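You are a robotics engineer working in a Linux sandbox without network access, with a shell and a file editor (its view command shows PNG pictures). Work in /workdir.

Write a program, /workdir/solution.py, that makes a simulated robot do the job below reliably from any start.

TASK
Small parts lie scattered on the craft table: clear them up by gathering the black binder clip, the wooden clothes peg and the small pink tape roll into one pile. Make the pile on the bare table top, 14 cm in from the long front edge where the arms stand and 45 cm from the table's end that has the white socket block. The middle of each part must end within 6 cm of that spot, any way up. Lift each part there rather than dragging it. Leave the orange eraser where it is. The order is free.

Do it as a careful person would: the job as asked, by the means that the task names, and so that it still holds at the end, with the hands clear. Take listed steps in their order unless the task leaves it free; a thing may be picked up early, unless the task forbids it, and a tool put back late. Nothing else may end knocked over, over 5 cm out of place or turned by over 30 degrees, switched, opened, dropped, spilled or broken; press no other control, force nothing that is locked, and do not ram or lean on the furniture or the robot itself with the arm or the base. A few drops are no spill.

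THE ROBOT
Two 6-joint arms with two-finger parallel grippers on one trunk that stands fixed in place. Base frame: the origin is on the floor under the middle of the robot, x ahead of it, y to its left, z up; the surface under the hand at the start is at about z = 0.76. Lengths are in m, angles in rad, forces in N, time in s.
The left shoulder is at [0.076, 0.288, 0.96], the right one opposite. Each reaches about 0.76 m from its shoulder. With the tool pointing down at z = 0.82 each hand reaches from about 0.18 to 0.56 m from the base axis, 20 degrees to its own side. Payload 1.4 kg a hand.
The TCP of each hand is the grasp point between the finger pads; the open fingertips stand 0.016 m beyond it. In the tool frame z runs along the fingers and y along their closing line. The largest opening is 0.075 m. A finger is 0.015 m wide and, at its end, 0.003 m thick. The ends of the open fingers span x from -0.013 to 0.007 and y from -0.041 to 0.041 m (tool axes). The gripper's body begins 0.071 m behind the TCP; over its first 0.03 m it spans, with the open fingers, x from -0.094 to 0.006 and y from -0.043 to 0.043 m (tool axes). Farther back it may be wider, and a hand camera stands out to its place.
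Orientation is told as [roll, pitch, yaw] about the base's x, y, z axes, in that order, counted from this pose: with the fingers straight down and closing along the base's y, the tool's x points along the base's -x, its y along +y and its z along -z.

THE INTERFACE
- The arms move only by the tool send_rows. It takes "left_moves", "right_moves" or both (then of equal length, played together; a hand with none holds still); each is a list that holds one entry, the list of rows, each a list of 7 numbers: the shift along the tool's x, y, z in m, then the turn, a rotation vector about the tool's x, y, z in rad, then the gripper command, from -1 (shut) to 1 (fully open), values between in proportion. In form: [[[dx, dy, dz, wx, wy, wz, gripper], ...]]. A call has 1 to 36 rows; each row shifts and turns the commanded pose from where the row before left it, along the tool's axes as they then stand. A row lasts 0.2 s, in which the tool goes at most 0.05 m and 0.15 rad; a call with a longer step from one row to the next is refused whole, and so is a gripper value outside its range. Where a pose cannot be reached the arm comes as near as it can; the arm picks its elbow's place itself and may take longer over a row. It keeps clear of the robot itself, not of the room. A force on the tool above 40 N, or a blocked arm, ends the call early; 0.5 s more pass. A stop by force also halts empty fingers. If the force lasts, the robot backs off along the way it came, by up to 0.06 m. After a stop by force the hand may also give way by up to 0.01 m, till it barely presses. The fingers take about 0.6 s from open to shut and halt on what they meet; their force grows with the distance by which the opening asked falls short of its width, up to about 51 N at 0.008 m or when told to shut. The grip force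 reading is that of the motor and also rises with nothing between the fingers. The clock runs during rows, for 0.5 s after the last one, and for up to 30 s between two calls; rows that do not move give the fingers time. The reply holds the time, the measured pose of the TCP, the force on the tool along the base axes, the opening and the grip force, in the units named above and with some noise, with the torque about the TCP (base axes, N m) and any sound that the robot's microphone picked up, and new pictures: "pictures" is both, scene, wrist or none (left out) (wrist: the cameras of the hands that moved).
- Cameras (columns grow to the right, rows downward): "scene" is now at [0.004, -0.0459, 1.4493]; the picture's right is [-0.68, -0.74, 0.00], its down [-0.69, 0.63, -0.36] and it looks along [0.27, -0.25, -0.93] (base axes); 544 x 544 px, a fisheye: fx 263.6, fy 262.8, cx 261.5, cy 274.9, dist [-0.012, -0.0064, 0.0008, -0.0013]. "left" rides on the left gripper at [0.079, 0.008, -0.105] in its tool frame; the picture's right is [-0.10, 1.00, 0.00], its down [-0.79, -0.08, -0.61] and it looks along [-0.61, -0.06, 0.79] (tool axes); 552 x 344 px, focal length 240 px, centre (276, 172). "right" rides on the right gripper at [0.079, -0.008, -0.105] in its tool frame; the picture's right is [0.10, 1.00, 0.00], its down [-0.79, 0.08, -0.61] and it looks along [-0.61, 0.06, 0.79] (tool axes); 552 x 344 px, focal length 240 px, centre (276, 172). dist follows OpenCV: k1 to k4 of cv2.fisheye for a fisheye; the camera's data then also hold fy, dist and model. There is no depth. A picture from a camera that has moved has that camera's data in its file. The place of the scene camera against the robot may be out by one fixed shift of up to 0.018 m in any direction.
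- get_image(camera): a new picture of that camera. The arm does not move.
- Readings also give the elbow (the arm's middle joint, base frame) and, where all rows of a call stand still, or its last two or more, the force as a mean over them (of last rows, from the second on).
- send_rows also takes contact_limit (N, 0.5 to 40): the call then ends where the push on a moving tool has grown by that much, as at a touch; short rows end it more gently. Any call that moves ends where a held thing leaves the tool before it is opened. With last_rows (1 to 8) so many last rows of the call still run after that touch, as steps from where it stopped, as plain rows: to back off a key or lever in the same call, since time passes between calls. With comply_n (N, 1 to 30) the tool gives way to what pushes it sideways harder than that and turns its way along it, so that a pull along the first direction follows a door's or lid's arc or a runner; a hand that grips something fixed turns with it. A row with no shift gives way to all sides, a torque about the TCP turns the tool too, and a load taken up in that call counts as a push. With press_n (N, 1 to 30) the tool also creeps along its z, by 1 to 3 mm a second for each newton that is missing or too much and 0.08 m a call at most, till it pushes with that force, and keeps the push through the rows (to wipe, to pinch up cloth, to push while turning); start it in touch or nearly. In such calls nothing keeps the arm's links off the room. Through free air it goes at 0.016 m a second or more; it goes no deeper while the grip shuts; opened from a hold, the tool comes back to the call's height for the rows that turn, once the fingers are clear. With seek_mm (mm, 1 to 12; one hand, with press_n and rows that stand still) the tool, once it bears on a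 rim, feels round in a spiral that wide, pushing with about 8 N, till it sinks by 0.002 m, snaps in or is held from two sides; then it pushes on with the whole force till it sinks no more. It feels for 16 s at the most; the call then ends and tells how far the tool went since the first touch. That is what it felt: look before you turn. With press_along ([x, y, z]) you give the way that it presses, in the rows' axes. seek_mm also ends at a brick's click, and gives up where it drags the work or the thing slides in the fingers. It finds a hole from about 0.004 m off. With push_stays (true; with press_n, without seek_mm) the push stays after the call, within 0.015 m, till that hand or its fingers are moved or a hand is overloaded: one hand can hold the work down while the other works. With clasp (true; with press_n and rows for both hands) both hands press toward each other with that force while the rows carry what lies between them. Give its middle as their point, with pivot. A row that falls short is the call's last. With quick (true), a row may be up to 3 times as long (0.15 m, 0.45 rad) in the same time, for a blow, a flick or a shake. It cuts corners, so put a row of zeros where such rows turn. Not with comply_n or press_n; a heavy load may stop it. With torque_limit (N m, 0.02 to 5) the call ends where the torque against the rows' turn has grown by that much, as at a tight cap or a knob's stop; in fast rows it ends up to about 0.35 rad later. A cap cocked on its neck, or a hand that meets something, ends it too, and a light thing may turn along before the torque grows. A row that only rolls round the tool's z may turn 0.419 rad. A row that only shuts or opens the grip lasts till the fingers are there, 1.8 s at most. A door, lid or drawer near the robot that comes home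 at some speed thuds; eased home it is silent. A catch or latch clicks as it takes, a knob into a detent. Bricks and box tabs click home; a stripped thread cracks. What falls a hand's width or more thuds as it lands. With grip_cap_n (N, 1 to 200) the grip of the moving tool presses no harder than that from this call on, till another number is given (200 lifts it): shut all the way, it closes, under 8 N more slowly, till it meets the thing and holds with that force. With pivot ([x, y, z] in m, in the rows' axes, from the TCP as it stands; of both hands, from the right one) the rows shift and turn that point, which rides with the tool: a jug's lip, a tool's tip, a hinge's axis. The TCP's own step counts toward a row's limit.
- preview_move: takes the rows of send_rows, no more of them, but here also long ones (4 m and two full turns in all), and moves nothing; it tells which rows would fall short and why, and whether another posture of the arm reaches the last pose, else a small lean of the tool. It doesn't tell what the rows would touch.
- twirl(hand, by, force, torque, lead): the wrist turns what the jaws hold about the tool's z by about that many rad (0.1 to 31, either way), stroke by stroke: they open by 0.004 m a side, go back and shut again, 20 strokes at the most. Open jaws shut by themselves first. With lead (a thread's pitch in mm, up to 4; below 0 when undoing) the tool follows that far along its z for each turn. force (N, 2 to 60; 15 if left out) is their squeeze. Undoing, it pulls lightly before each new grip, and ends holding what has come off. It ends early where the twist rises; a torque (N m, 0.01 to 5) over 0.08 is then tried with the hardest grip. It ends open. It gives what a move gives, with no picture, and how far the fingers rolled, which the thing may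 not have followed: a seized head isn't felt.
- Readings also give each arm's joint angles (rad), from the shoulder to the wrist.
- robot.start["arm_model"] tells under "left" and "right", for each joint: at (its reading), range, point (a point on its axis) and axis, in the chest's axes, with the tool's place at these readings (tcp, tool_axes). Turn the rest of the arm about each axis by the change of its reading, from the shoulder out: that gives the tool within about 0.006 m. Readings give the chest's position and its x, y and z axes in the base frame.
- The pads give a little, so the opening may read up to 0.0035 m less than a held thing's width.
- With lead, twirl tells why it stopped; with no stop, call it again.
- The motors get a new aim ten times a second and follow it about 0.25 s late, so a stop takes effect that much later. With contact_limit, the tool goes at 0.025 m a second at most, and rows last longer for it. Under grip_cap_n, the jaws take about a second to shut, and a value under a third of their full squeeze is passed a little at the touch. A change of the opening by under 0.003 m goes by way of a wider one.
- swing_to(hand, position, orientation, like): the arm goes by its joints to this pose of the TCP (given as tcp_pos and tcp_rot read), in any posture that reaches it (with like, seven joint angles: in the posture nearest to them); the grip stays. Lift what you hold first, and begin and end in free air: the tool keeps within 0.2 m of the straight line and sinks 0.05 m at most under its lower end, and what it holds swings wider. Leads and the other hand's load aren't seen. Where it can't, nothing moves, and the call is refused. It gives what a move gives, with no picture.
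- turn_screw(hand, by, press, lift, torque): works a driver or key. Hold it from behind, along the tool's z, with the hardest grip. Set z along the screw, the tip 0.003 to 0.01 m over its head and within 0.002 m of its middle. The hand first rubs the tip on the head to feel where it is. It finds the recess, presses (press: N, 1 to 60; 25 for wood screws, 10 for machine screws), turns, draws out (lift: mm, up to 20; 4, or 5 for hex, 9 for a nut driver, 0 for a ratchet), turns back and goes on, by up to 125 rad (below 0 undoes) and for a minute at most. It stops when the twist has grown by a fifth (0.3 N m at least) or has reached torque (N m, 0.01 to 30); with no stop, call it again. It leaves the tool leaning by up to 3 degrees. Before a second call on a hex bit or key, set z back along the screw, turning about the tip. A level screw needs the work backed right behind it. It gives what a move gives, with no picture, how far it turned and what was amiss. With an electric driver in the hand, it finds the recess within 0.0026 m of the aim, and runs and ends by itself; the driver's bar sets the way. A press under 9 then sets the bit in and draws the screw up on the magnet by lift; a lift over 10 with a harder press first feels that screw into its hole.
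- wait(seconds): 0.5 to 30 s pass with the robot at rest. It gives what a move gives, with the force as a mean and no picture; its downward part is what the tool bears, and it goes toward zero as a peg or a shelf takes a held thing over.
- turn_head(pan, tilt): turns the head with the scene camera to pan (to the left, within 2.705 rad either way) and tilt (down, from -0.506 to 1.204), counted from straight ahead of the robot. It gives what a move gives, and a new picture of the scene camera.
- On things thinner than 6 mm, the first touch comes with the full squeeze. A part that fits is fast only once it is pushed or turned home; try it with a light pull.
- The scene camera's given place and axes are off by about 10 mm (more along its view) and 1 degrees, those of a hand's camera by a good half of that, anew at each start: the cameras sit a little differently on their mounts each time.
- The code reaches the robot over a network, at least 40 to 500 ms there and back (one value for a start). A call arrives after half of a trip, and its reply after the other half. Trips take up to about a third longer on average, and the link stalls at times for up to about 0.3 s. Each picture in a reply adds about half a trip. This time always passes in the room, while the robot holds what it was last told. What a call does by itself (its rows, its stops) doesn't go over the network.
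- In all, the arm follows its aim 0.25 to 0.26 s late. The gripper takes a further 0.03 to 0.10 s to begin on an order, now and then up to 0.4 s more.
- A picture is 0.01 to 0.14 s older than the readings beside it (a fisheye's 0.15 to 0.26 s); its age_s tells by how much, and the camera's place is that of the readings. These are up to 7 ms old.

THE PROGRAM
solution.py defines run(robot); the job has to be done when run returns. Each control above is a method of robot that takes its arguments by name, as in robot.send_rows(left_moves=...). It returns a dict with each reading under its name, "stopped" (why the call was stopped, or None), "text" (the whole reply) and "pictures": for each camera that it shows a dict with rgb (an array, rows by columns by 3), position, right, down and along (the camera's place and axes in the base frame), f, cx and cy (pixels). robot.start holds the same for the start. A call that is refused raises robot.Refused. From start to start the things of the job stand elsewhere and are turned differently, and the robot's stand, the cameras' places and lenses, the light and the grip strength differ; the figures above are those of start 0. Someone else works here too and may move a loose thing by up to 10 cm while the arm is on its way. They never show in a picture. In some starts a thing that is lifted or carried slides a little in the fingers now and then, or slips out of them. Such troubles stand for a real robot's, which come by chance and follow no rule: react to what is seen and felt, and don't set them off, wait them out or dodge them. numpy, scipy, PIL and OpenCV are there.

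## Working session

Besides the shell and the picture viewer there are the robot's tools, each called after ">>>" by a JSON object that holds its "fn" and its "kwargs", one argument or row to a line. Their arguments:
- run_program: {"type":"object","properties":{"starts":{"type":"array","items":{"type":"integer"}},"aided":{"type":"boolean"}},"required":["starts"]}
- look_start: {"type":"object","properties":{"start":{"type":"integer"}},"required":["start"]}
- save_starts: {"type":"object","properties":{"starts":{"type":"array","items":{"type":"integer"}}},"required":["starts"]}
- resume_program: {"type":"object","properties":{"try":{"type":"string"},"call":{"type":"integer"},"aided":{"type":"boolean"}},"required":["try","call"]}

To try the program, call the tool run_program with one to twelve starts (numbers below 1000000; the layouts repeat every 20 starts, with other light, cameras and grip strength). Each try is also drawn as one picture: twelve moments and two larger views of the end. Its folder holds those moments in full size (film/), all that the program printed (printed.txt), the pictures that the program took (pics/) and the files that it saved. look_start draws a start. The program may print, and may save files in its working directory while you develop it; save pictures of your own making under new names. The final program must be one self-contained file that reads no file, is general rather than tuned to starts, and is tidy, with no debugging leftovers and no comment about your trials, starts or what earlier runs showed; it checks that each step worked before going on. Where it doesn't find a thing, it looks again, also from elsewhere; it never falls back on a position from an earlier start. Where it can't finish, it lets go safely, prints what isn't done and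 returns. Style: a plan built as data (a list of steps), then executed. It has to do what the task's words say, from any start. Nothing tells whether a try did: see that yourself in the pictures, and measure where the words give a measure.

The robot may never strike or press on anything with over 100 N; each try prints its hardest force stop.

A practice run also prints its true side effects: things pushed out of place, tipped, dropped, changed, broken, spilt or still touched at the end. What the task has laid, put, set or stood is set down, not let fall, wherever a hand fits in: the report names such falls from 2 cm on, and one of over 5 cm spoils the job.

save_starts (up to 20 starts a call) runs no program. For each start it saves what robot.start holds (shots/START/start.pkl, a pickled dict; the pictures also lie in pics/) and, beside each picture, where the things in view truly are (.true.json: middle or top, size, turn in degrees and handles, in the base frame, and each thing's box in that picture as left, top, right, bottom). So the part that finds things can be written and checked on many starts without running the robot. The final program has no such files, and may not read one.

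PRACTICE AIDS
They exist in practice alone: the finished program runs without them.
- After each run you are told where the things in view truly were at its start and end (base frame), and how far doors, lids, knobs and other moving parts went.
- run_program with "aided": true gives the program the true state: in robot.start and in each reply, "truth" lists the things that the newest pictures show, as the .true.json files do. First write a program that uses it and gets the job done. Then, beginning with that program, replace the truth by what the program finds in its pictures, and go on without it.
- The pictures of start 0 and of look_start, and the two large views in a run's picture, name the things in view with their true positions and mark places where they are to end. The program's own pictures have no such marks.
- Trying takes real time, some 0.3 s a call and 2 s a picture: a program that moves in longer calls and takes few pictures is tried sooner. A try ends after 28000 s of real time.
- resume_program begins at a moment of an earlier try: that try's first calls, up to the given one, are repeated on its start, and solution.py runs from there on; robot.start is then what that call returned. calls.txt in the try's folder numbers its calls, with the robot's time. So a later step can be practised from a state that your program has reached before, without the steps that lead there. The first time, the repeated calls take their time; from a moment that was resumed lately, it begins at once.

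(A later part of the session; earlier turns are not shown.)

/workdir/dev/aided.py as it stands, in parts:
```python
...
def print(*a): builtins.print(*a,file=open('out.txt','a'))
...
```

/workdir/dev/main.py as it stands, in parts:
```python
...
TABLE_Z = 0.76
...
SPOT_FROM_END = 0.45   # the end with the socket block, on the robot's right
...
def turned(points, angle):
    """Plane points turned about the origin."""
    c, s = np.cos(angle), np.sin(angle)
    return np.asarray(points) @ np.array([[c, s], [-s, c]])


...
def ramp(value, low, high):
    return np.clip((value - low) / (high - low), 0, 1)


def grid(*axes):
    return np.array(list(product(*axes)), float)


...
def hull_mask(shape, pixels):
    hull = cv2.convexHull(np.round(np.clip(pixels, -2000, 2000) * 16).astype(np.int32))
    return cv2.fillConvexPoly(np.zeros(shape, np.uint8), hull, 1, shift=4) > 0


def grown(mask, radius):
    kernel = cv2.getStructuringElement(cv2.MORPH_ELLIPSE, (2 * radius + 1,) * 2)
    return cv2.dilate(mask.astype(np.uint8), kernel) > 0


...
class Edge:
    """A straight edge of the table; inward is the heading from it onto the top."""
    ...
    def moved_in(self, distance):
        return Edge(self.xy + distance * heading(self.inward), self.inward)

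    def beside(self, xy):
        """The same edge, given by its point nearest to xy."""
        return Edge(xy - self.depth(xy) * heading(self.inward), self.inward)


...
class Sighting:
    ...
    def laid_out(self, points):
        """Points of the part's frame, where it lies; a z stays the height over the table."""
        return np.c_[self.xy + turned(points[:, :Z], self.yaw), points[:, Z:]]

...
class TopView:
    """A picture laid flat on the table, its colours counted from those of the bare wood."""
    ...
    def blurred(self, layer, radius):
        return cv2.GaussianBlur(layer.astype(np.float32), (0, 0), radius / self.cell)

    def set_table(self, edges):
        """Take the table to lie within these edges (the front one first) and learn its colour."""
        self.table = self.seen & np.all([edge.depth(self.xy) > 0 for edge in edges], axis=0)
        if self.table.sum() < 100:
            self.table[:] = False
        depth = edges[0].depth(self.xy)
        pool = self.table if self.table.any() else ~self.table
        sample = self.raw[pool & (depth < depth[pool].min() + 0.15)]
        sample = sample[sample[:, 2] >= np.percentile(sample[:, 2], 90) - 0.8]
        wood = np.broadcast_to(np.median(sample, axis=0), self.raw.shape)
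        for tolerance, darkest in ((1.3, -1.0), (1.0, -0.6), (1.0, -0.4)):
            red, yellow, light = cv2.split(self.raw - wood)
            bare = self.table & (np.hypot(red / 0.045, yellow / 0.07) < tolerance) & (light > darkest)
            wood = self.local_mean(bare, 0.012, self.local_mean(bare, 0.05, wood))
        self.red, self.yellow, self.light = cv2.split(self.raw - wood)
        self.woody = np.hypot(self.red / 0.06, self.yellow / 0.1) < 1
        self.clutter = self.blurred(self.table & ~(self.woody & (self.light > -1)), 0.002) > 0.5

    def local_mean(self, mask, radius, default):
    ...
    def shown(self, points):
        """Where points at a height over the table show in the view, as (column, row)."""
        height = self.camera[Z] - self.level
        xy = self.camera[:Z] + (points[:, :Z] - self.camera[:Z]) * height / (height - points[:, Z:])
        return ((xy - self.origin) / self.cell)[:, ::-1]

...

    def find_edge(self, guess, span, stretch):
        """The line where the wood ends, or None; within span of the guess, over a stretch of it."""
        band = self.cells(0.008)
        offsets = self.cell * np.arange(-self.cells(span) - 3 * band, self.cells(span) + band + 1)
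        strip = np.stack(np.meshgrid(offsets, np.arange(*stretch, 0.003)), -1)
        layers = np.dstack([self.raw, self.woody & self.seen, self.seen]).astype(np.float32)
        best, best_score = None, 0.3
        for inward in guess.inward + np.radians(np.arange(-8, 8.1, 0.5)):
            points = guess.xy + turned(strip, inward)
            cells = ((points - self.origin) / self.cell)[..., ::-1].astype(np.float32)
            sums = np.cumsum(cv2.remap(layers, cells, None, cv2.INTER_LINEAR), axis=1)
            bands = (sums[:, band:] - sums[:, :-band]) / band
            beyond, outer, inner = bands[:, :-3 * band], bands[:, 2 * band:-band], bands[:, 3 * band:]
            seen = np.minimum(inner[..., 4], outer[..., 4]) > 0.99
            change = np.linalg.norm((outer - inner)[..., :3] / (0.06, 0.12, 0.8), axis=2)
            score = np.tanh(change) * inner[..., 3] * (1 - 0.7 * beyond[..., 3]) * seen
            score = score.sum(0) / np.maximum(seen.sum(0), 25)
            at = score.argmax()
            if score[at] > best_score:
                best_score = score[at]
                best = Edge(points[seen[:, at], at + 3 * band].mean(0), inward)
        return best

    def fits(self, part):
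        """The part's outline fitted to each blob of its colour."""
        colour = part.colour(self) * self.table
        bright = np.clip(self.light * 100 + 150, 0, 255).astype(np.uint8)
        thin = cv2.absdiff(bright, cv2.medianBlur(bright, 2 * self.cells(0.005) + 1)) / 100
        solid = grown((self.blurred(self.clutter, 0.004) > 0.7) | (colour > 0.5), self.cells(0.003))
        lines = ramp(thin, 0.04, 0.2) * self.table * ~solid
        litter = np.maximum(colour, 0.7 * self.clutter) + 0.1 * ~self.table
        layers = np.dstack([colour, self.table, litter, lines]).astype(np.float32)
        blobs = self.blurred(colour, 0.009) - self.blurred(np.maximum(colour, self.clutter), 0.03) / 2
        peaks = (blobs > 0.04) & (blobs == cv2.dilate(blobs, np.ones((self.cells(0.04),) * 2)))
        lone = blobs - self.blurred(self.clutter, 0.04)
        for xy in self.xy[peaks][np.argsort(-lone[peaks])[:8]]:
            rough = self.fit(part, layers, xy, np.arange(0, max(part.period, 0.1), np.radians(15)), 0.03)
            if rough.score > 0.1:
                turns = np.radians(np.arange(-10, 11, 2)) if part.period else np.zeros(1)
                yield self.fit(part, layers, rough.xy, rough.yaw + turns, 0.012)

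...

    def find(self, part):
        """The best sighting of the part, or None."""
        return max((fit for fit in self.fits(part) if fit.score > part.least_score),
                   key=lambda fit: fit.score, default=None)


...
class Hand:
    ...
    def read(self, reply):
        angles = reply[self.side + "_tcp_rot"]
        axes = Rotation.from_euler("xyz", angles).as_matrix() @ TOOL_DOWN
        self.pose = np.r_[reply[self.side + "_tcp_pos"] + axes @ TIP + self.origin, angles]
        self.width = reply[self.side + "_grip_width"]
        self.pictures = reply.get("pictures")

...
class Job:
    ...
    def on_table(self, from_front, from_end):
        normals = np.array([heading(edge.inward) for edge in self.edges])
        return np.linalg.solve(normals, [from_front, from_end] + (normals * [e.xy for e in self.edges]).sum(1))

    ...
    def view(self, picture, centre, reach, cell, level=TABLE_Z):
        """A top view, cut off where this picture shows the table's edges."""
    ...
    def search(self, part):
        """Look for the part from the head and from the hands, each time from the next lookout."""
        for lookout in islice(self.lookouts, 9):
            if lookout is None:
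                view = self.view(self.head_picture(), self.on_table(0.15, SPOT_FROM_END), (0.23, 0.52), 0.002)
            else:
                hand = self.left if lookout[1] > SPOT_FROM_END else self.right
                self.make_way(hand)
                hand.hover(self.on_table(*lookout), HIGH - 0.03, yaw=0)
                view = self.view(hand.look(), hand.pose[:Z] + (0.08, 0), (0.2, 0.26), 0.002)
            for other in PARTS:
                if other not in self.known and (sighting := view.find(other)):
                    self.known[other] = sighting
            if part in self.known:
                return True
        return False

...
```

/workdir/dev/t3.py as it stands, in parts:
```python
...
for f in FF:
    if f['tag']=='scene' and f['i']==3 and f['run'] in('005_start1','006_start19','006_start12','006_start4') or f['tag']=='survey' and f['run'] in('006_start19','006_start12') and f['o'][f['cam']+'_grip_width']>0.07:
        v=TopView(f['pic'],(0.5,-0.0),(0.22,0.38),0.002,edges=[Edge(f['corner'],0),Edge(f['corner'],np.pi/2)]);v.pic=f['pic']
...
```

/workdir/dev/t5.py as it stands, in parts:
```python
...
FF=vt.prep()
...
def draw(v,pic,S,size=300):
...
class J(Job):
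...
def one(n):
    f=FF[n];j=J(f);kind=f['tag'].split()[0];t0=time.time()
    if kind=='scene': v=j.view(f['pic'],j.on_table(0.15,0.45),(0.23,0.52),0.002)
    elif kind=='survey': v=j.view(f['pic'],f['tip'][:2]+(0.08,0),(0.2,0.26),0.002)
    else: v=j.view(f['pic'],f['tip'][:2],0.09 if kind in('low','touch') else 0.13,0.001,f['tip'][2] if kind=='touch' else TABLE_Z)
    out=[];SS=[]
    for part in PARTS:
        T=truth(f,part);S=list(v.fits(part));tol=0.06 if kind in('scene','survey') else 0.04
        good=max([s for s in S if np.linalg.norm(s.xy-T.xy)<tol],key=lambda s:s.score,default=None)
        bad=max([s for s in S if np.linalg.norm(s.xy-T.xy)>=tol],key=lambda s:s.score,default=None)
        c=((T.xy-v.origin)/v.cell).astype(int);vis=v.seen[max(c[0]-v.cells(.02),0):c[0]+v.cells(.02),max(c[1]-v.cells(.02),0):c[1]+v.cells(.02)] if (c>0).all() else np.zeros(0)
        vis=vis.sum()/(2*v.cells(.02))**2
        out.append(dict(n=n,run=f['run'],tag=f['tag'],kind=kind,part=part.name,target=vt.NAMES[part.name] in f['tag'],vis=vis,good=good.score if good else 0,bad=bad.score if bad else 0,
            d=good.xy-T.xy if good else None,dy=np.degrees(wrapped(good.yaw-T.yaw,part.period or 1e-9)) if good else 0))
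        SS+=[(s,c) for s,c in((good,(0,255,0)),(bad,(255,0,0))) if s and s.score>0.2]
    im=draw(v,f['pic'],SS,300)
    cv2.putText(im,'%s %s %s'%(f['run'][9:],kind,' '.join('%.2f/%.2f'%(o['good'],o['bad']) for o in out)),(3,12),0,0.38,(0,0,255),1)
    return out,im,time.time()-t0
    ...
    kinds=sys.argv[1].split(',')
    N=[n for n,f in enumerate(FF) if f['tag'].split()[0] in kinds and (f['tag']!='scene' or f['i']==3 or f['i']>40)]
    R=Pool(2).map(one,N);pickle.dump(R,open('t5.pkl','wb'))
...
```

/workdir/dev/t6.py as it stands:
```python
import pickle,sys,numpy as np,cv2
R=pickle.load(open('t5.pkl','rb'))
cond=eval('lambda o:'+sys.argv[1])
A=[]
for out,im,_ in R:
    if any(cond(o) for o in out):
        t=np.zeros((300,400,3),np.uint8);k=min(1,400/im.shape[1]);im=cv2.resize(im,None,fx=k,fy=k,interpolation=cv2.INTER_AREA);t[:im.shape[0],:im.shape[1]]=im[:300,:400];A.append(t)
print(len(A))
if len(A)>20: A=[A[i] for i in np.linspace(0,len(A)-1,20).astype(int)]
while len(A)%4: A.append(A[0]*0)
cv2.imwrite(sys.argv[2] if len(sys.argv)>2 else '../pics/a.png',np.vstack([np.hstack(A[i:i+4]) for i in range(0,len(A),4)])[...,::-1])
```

View /workdir/pics/a.png

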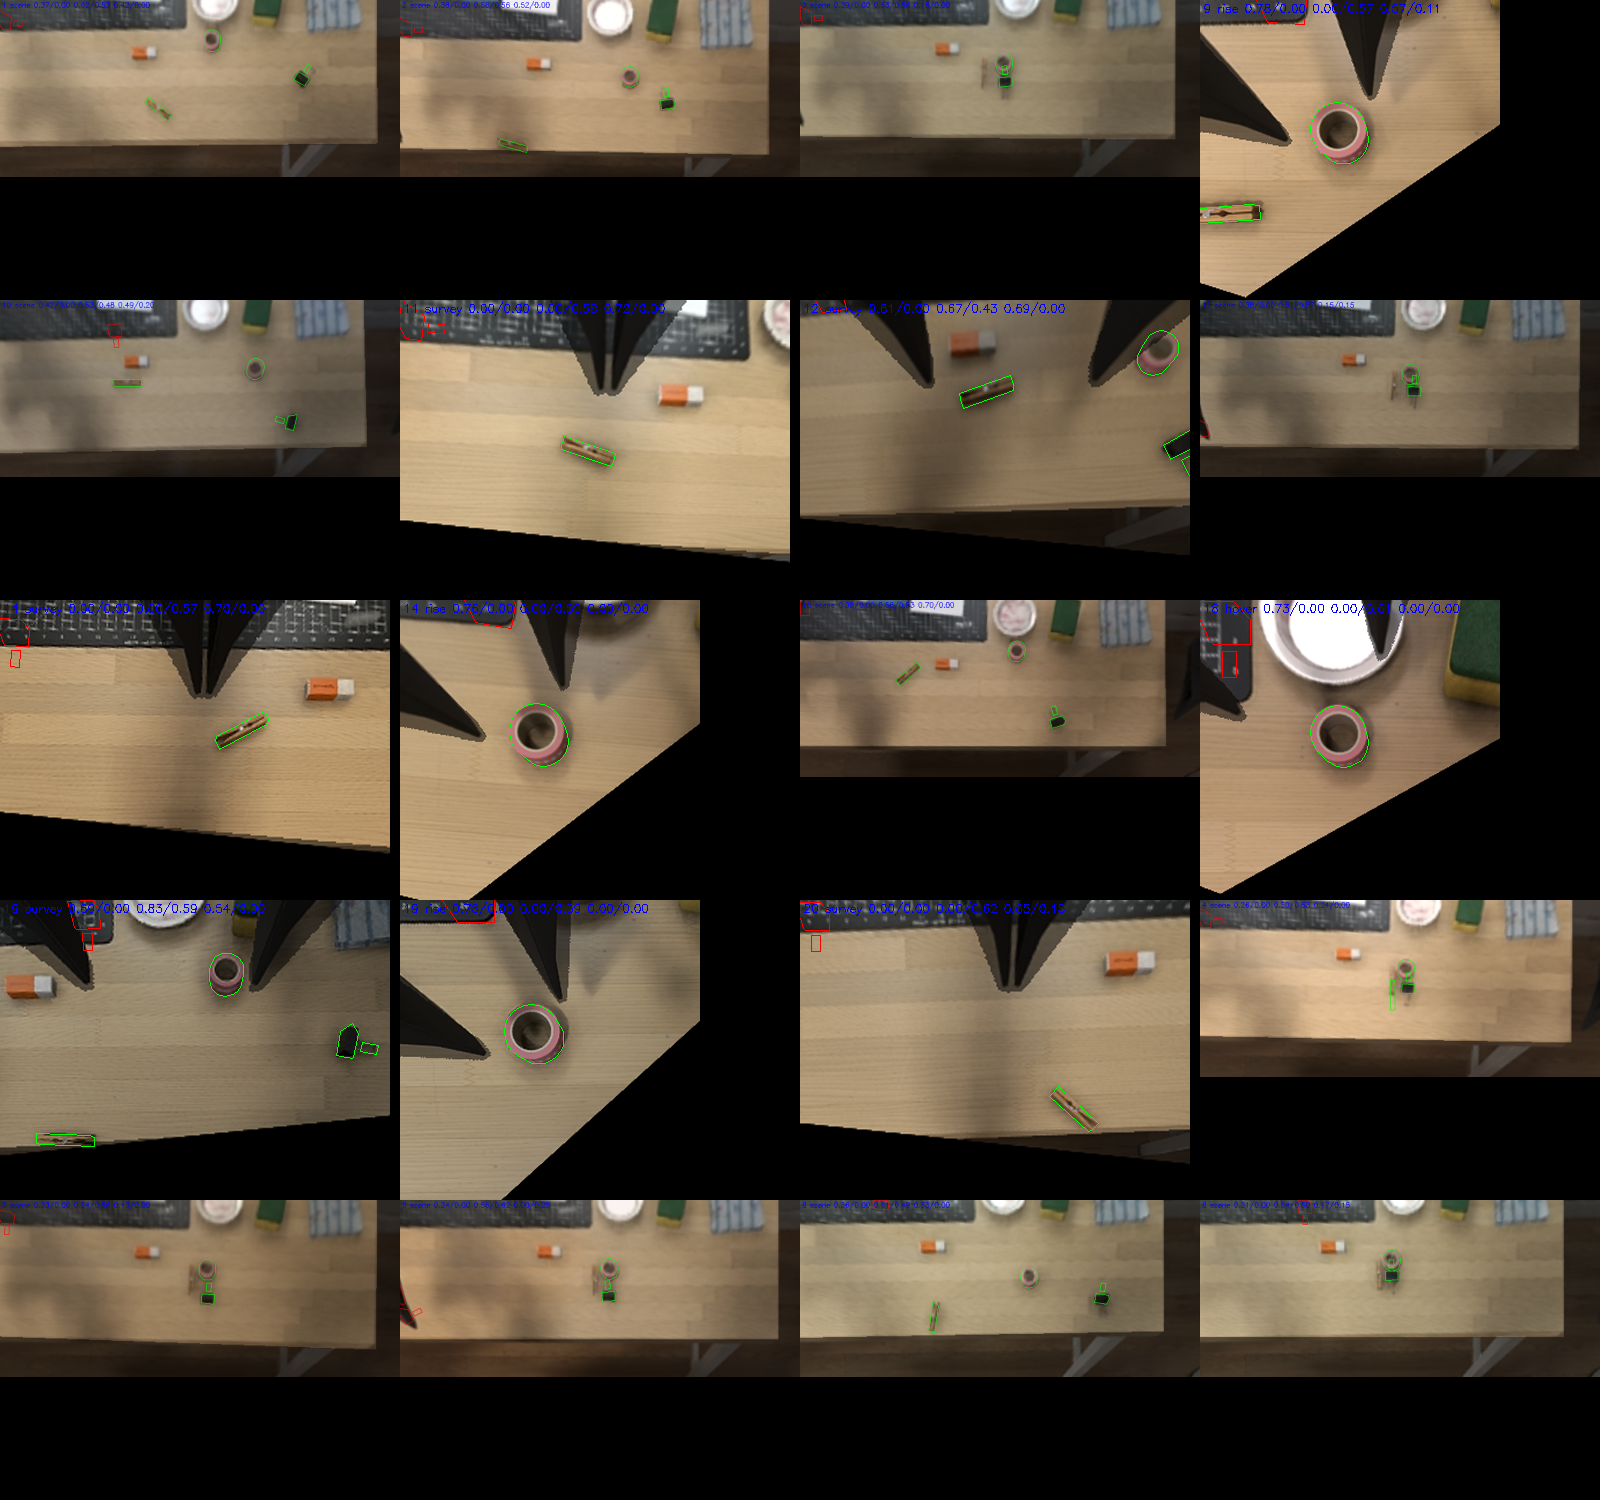

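View /workdir/pics/b.png

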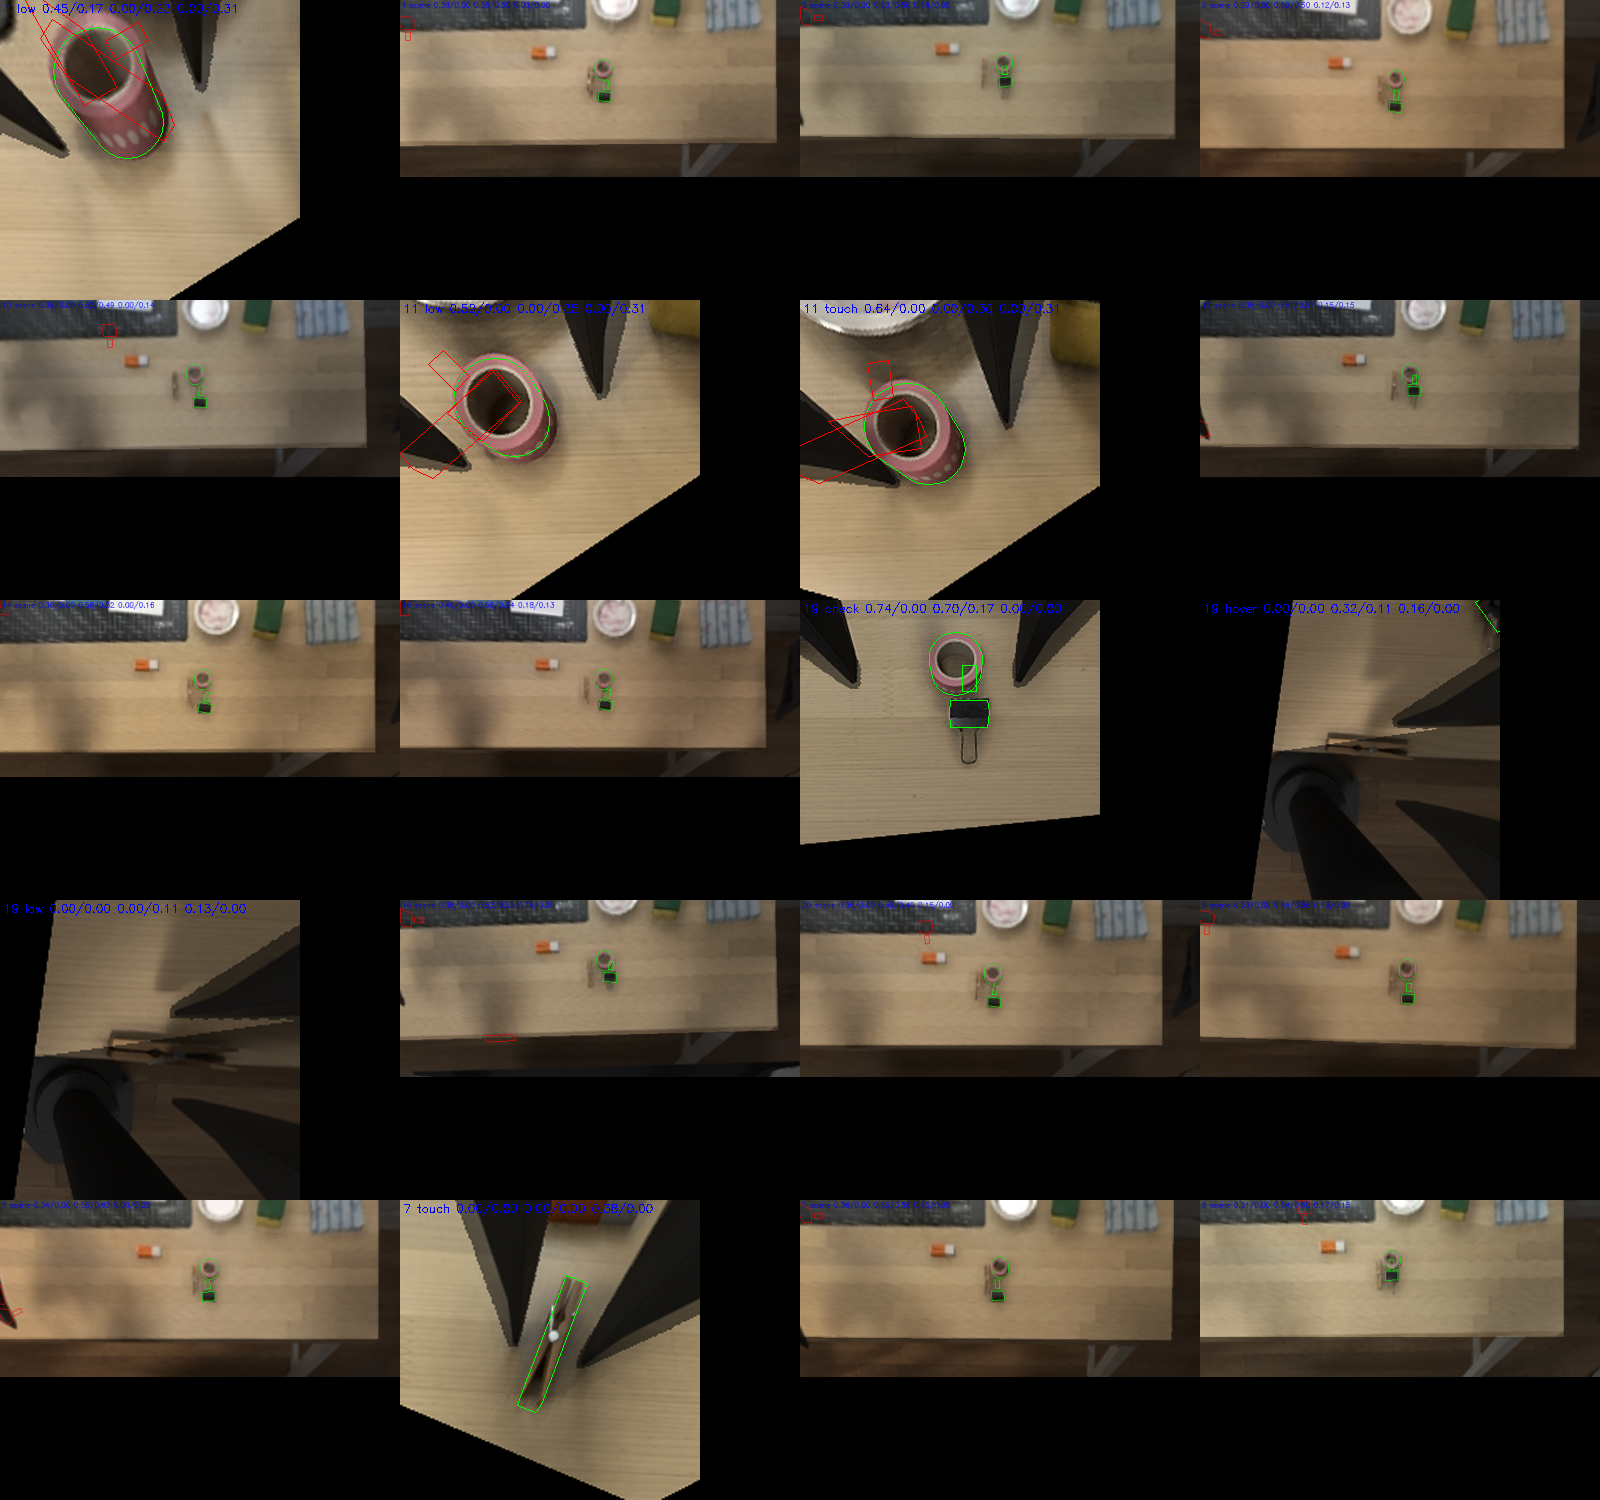

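```bash
cd /workdir/dev; python3 - <<'EOF'
s=open('main.py').read()
a=s.index('    def find_edge(self');b=s.index('    def find(self, part)')
s=s[:a]+'''    def find_edge(self, guess, span, stretch):
        """The line that parts the wood from the rest, or None; near the guess, over a stretch of it."""
        offsets = np.arange(span + 0.02, -span - 0.02, -self.cell)
        strip = np.stack(np.meshgrid(offsets, np.arange(*stretch, 0.003)), -1)
        layer = np.where(self.woody, 2, -1).astype(np.float32) * self.seen
        lines = []
        for inward in guess.inward + np.radians(np.arange(-8, 8.1, 0.5)):
            points = guess.xy + turned(strip, inward)
            cells = ((points - self.origin) / self.cell)[..., ::-1].astype(np.float32)
            wood = cv2.remap(layer, cells, None, cv2.INTER_NEAREST)
            gain = wood.sum(0).cumsum()
            at, band = gain.argmax(), self.cells(0.01)
            inside, outside = wood[:, max(at - band, 0):at + 1], wood[:, at + 1:]
            shows = ((inside > 0).sum(1) > band / 2) & ((outside[:, :band] < 0).sum(1) > band / 2)
            if shows.sum() >= 10 and (outside < 0).sum() > 2 * (outside > 0).sum():
                lines.append((outside.sum(), Edge(points[shows, at].mean(0), inward)))
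        return min(lines, key=lambda line: line[0])[1] if lines else None

    def fits(self, part):
        """The part's outline fitted to each blob of its colour."""
        colour = part.colour(self) * self.table
        bright = np.clip(self.light * 100 + 150, 0, 255).astype(np.uint8)
        thin = cv2.absdiff(bright, cv2.medianBlur(bright, 2 * self.cells(0.005) + 1)) / 100
        solid = grown((self.blurred(self.clutter, 0.004) > 0.5) | (colour > 0.5), self.cells(0.003))
        lines = ramp(thin, 0.04, 0.2) * self.table * ~solid
        free = np.where(self.table, ~self.clutter, np.where(self.seen, 0.8, 0.5))
        layers = np.dstack([colour - free / 100, self.table, free, lines]).astype(np.float32)
        blobs = self.blurred(colour, 0.009) * self.blurred(free, 0.03)
        peaks = (blobs > 0.04) & (blobs == cv2.dilate(blobs, np.ones((self.cells(0.04),) * 2)))
        lone = blobs * self.blurred(free, 0.04) ** 3
        for xy in self.xy[peaks][np.argsort(-lone[peaks])[:6]]:
            rough = self.fit(part, layers, xy, np.arange(0, max(part.period, 0.1), np.radians(15)), 0.03)
            if rough.score > 0.1:
                turns = np.radians(np.arange(-10, 11, 2)) if part.period else np.zeros(1)
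                yield self.fit(part, layers, rough.xy, rough.yaw + turns, 0.012)

    def fit(self, part, layers, xy, yaws, slide):
        """Slide and turn the outline about a place, for the part's colour in it and wood around it."""
        size, slide = self.cells(0.06), self.cells(slide)
        centre = np.round(self.shown(np.array([[*xy, 0.006]]))[0])
        crop = cv2.warpAffine(layers, np.c_[np.eye(2), size + slide - centre], (2 * (size + slide) + 1,) * 2)
        colour, table, free, lines = cv2.split(crop)

        def stencil(points, yaw):
            pixels = self.shown(Sighting(part, xy, yaw).laid_out(points)) - centre + size
            return hull_mask((2 * size + 1,) * 2, pixels)

        def mean(layer, mask):
            return cv2.matchTemplate(layer, mask.astype(np.float32), cv2.TM_CCORR) / max(mask.sum(), 1)

        best = Sighting(part, xy, 0.0)
        for yaw in yaws:
            body = stencil(part.body, yaw)
            rim = grown(body, self.cells(0.008)) & ~body
            if part.hole is not None:
                body &= ~stencil(part.hole, yaw)
            score = mean(colour, body) * mean(free, rim)
            score /= 0.4 + 0.6 * mean(table, body) + 1.5 * mean(colour, rim)
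            if part.wires is not None:
                score *= 0.8 + 0.7 * mean(lines, stencil(part.wires, yaw))
            if score.max() > best.score:
                at = np.array(np.unravel_index(score.argmax(), score.shape))
                best = Sighting(part, xy + (at - slide) * self.cell, yaw, float(score.max()))
        return best

'''+s[b:]
s=s.replace("[colour - free / 100, self.table","[colour, self.table")
s=s.replace('''        self.woody = np.hypot(self.red / 0.06, self.yellow / 0.1) < 1
        self.clutter = self.blurred(self.table & ~(self.woody & (self.light > -1)), 0.002) > 0.5
''','''        self.woody = (np.hypot(self.red / 0.06, self.yellow / 0.1) < 1) & (self.light > -0.8)
        self.clutter = self.blurred(self.table & ~self.woody, 0.002) > 0.5
''')
s=s.replace("self.on_table(0.15, SPOT_FROM_END), (0.23, 0.52), 0.002)","self.on_table(0.15, 0.41), (0.23, 0.45), 0.002)")
open('main.py','w').write(s)
s=open('t5.py').read()
s=s.replace("j.on_table(0.15,0.45),(0.23,0.52)","j.on_table(0.15,0.41),(0.23,0.45)").replace("f['i']==3 or f['i']>40","f['i']==3")
open('t5.py','w').write(s)
EOF
time python3 t5.py scene,survey,hover,low,touch,rise,check
```

```text
bad 006_start5 left [ 0.1  1.2 -0.1 -1.2] [ 3.2  1.4 -2.9]
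time 0.6645423132538419
scene tape roll true [0.28, 0.29, 0.3, 0.31, 0.31, 0.32] med 0.33 false [0, 0, 0, 0, 0, 0] yawerr [0.0, 0.0, 0.0, 0.0, 0.0]
scene binder clip true [0.48, 0.51, 0.53, 0.54, 0.54, 0.55] med 0.55 false [0.24, 0.24, 0.18, 0.17, 0.17, 0.17] yawerr [179.0, 176.0, 169.0, 165.0, 165.0]
scene clothes peg true [0.23, 0.29, 0.33, 0.36, 0.37, 0.41] med 0.47 false [0.44, 0.32, 0.29, 0.27, 0.26, 0.25] yawerr [4.0, 3.0, 3.0, 3.0, 3.0]
survey tape roll true [0.25, 0.25, 0.26, 0.29, 0.36, 0.4] med 0.53 false [0, 0, 0, 0, 0, 0] yawerr [0.0, 0.0, 0.0, 0.0, 0.0]
survey binder clip true [0.24, 0.32, 0.45, 0.52, 0.53, 0.54] med 0.69 false [0.29, 0.28, 0.28, 0.27, 0.26, 0.26] yawerr [179.0, 177.0, 176.0, 168.0, 67.0]
survey clothes peg true [0.4, 0.43, 0.51, 0.54, 0.55, 0.58] med 0.66 false [0.36, 0.33, 0.29, 0.26, 0.25, 0.25] yawerr [7.0, 6.0, 6.0, 5.0, 3.0]
hover tape roll true [0.22, 0.39, 0.6, 0.62, 0.63, 0.66] med 0.76 false [0, 0, 0, 0, 0, 0] yawerr [0.0, 0.0, 0.0, 0.0, 0.0]
hover binder clip true [0.0, 0.71, 0.81, 0.83, 0.83, 0.85] med 0.86 false [0.25, 0.25, 0.23, 0.22, 0.2, 0.18] yawerr [6.0, 4.0, 4.0, 3.0, 2.0]
hover clothes peg true [0.5, 0.55, 0.56, 0.56, 0.58, 0.58] med 0.60 false [0.23, 0.15, 0.14, 0.13, 0.13, 0.13] yawerr [3.0, 3.0, 3.0, 2.0, 2.0]
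low tape roll true [0.26, 0.34, 0.52, 0.63, 0.63, 0.65] med 0.73 false [0, 0, 0, 0, 0, 0] yawerr [0.0, 0.0, 0.0, 0.0, 0.0]
low binder clip true [0.59, 0.62, 0.72, 0.72, 0.73, 0.79] med 0.84 false [0.4, 0.3, 0.29, 0.24, 0.23, 0.21] yawerr [6.0, 5.0, 4.0, 4.0, 4.0]
low clothes peg true [0.43, 0.52, 0.53, 0.56, 0.58, 0.59] med 0.60 false [0.22, 0.21, 0.21, 0.16, 0.14, 0.12] yawerr [3.0, 3.0, 3.0, 2.0, 2.0]
touch tape roll true [0.39, 0.53, 0.53, 0.53, 0.54, 0.6] med 0.62 false [0, 0, 0, 0, 0, 0] yawerr [0.0, 0.0, 0.0, 0.0, 0.0]
touch binder clip true [0.44, 0.48, 0.48, 0.54, 0.63, 0.63] med 0.74 false [0.45, 0.38, 0.26, 0.2, 0.19, 0.17] yawerr [176.0, 174.0, 6.0, 6.0, 5.0]
touch clothes peg true [0.33, 0.37, 0.5, 0.51, 0.54, 0.54] med 0.55 false [0.22, 0.2, 0.19, 0.16, 0.14, 0.14] yawerr [4.0, 3.0, 2.0, 2.0, 2.0]
rise tape roll true [0.37, 0.42, 0.48, 0.55, 0.56, 0.67] med 0.70 false [0, 0, 0, 0, 0, 0] yawerr [0.0, 0.0, 0.0, 0.0, 0.0]
rise binder clip true [0.43, 0.47, 0.59, 0.62, 0.64, 0.69] med 0.72 false [0.26, 0.25, 0.25, 0.25, 0.24, 0.24] yawerr [7.0, 6.0, 4.0, 3.0, 2.0]
rise clothes peg true [0.45, 0.5, 0.53, 0.54, 0.55, 0.56] med 0.59 false [0.22, 0.17, 0.17, 0.16, 0.15, 0.15] yawerr [4.0, 3.0, 3.0, 3.0, 2.0]
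check tape roll true [0.0, 0.47, 0.47, 0.51, 0.52, 0.52] med 0.63 false [0, 0, 0, 0, 0, 0] yawerr [0.0, 0.0, 0.0, 0.0, 0.0]
check binder clip true [0.0, 0.56, 0.58, 0.62, 0.65, 0.67] med 0.77 false [0.44, 0.19, 0.17, 0.13, 0.13, 0.0] yawerr [5.0, 5.0, 4.0, 4.0, 3.0]
check clothes peg true [0.36, 0.39, 0.43, 0.5, 0.51, 0.52] med 0.56 false [0, 0, 0, 0, 0, 0] yawerr [3.0, 3.0, 3.0, 2.0, 2.0]
real	1m50.934s
user	3m30.326s
sys	0m1.171s
```

```bash
cd /workdir/dev; python3 t6.py "o['bad']>0.295 or (o['target'] or o['kind'] in('check',) and o['vis']>0.9) and o['good']<0.4"
```

```text
20
```

View /workdir/pics/a.png

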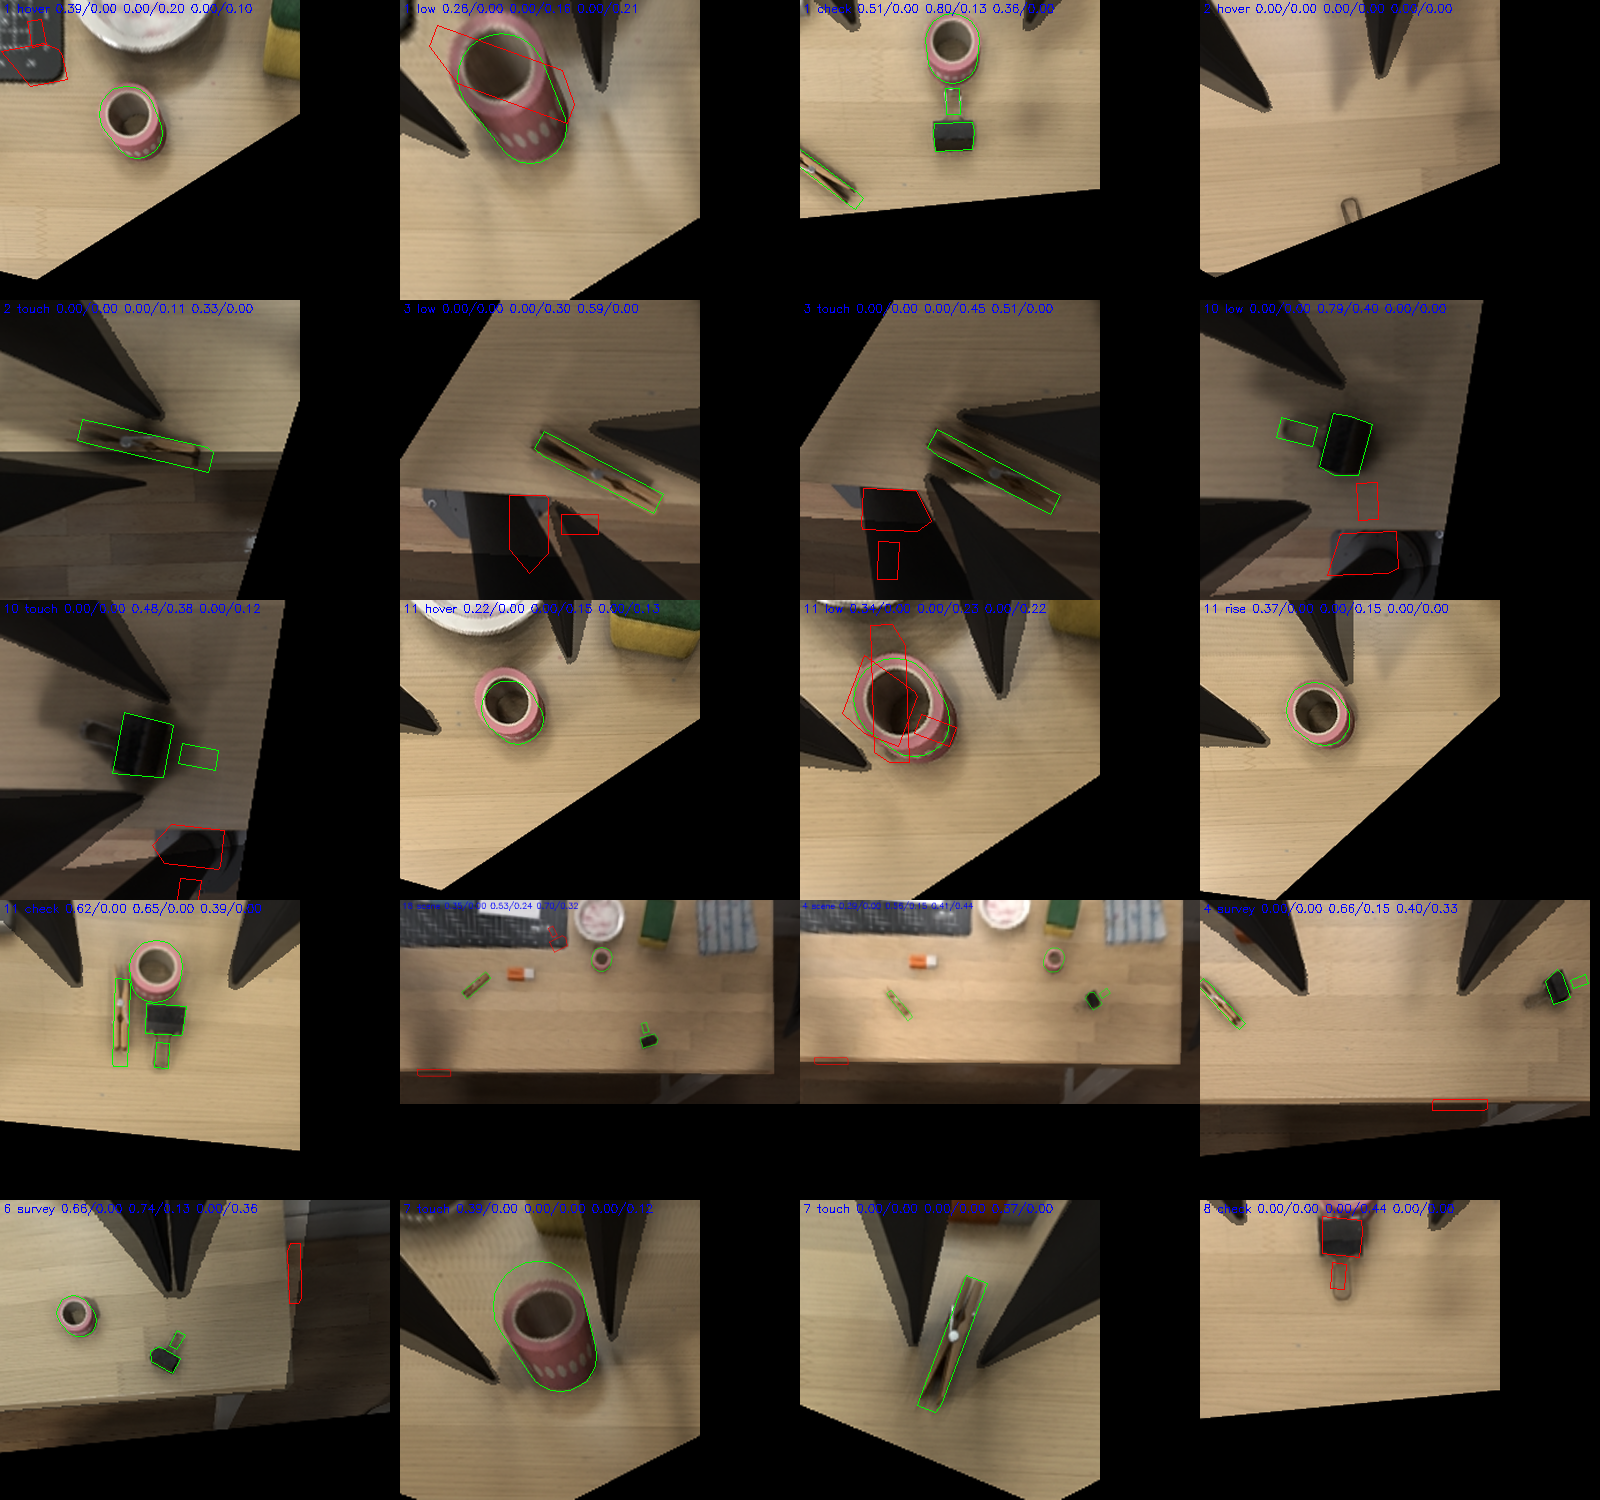

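```bash
cd /workdir/dev; cat > t7.py <<'EOF'
from t5 import *
A=[]
for f in FF:
    if (f['run'],f['tag']) in(('005_start3','low clothes peg'),('005_start3','hover clothes peg'),('006_start10','low binder clip'),('006_start19','hover clothes peg'),('006_start19','touch clothes peg'),('005_start2','touch clothes peg')):
        j=J(f);c=f['tip'][:2]
        v=TopView(f['pic'],c,0.12,0.001,TABLE_Z,[e.moved_in(0.03) for e in j.edges])
        e=v.find_edge(j.edges[0].beside(c),0.06,(-.12,.12));print(f['run'],f['tag'],e and (e.xy*1000,np.degrees(e.inward)),j.edges[0].xy*1000)
        e=v.find_edge(j.edges[1].beside(c),0.06,(-.12,.12));print('   ',e)
        g=lambda a:np.repeat(np.clip(a*255,0,255).astype(np.uint8)[::-1,::-1,None],3,2)
        A+=[draw(v,f['pic'],[],240),g((0.5+v.red*2.5)*v.seen),g((0.5+v.yellow*2.5)*v.seen),g((0.8+v.light*.5)*v.seen),g(v.woody*v.seen*1.)]
        v=j.view(f['pic'],c,0.12,0.001);A+=[draw(v,f['pic'],[],240)]
vt.grid(A,6)
EOF
python3 t7.py
```

```text
bad 006_start5 left [ 0.1  1.2 -0.1 -1.2] [ 3.2  1.4 -2.9]
005_start2 touch clothes peg None [ 330. -400.]
    None
005_start3 hover clothes peg (array([324.7,  62.9]), np.float64(-3.0000000000000004)) [ 330. -450.]
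    None
005_start3 low clothes peg (array([272.9,  88.5]), np.float64(6.5)) [ 330. -450.]
    None
006_start10 low binder clip (array([ 334.4, -269.9]), np.float64(1.5000000000000002)) [ 330. -450.]
    None
006_start19 hover clothes peg (array([279.6,  64.2]), np.float64(-2.5)) [ 280. -450.]
    None
006_start19 touch clothes peg (array([280.5,  57.6]), np.float64(-2.5)) [ 280. -450.]
    None
```

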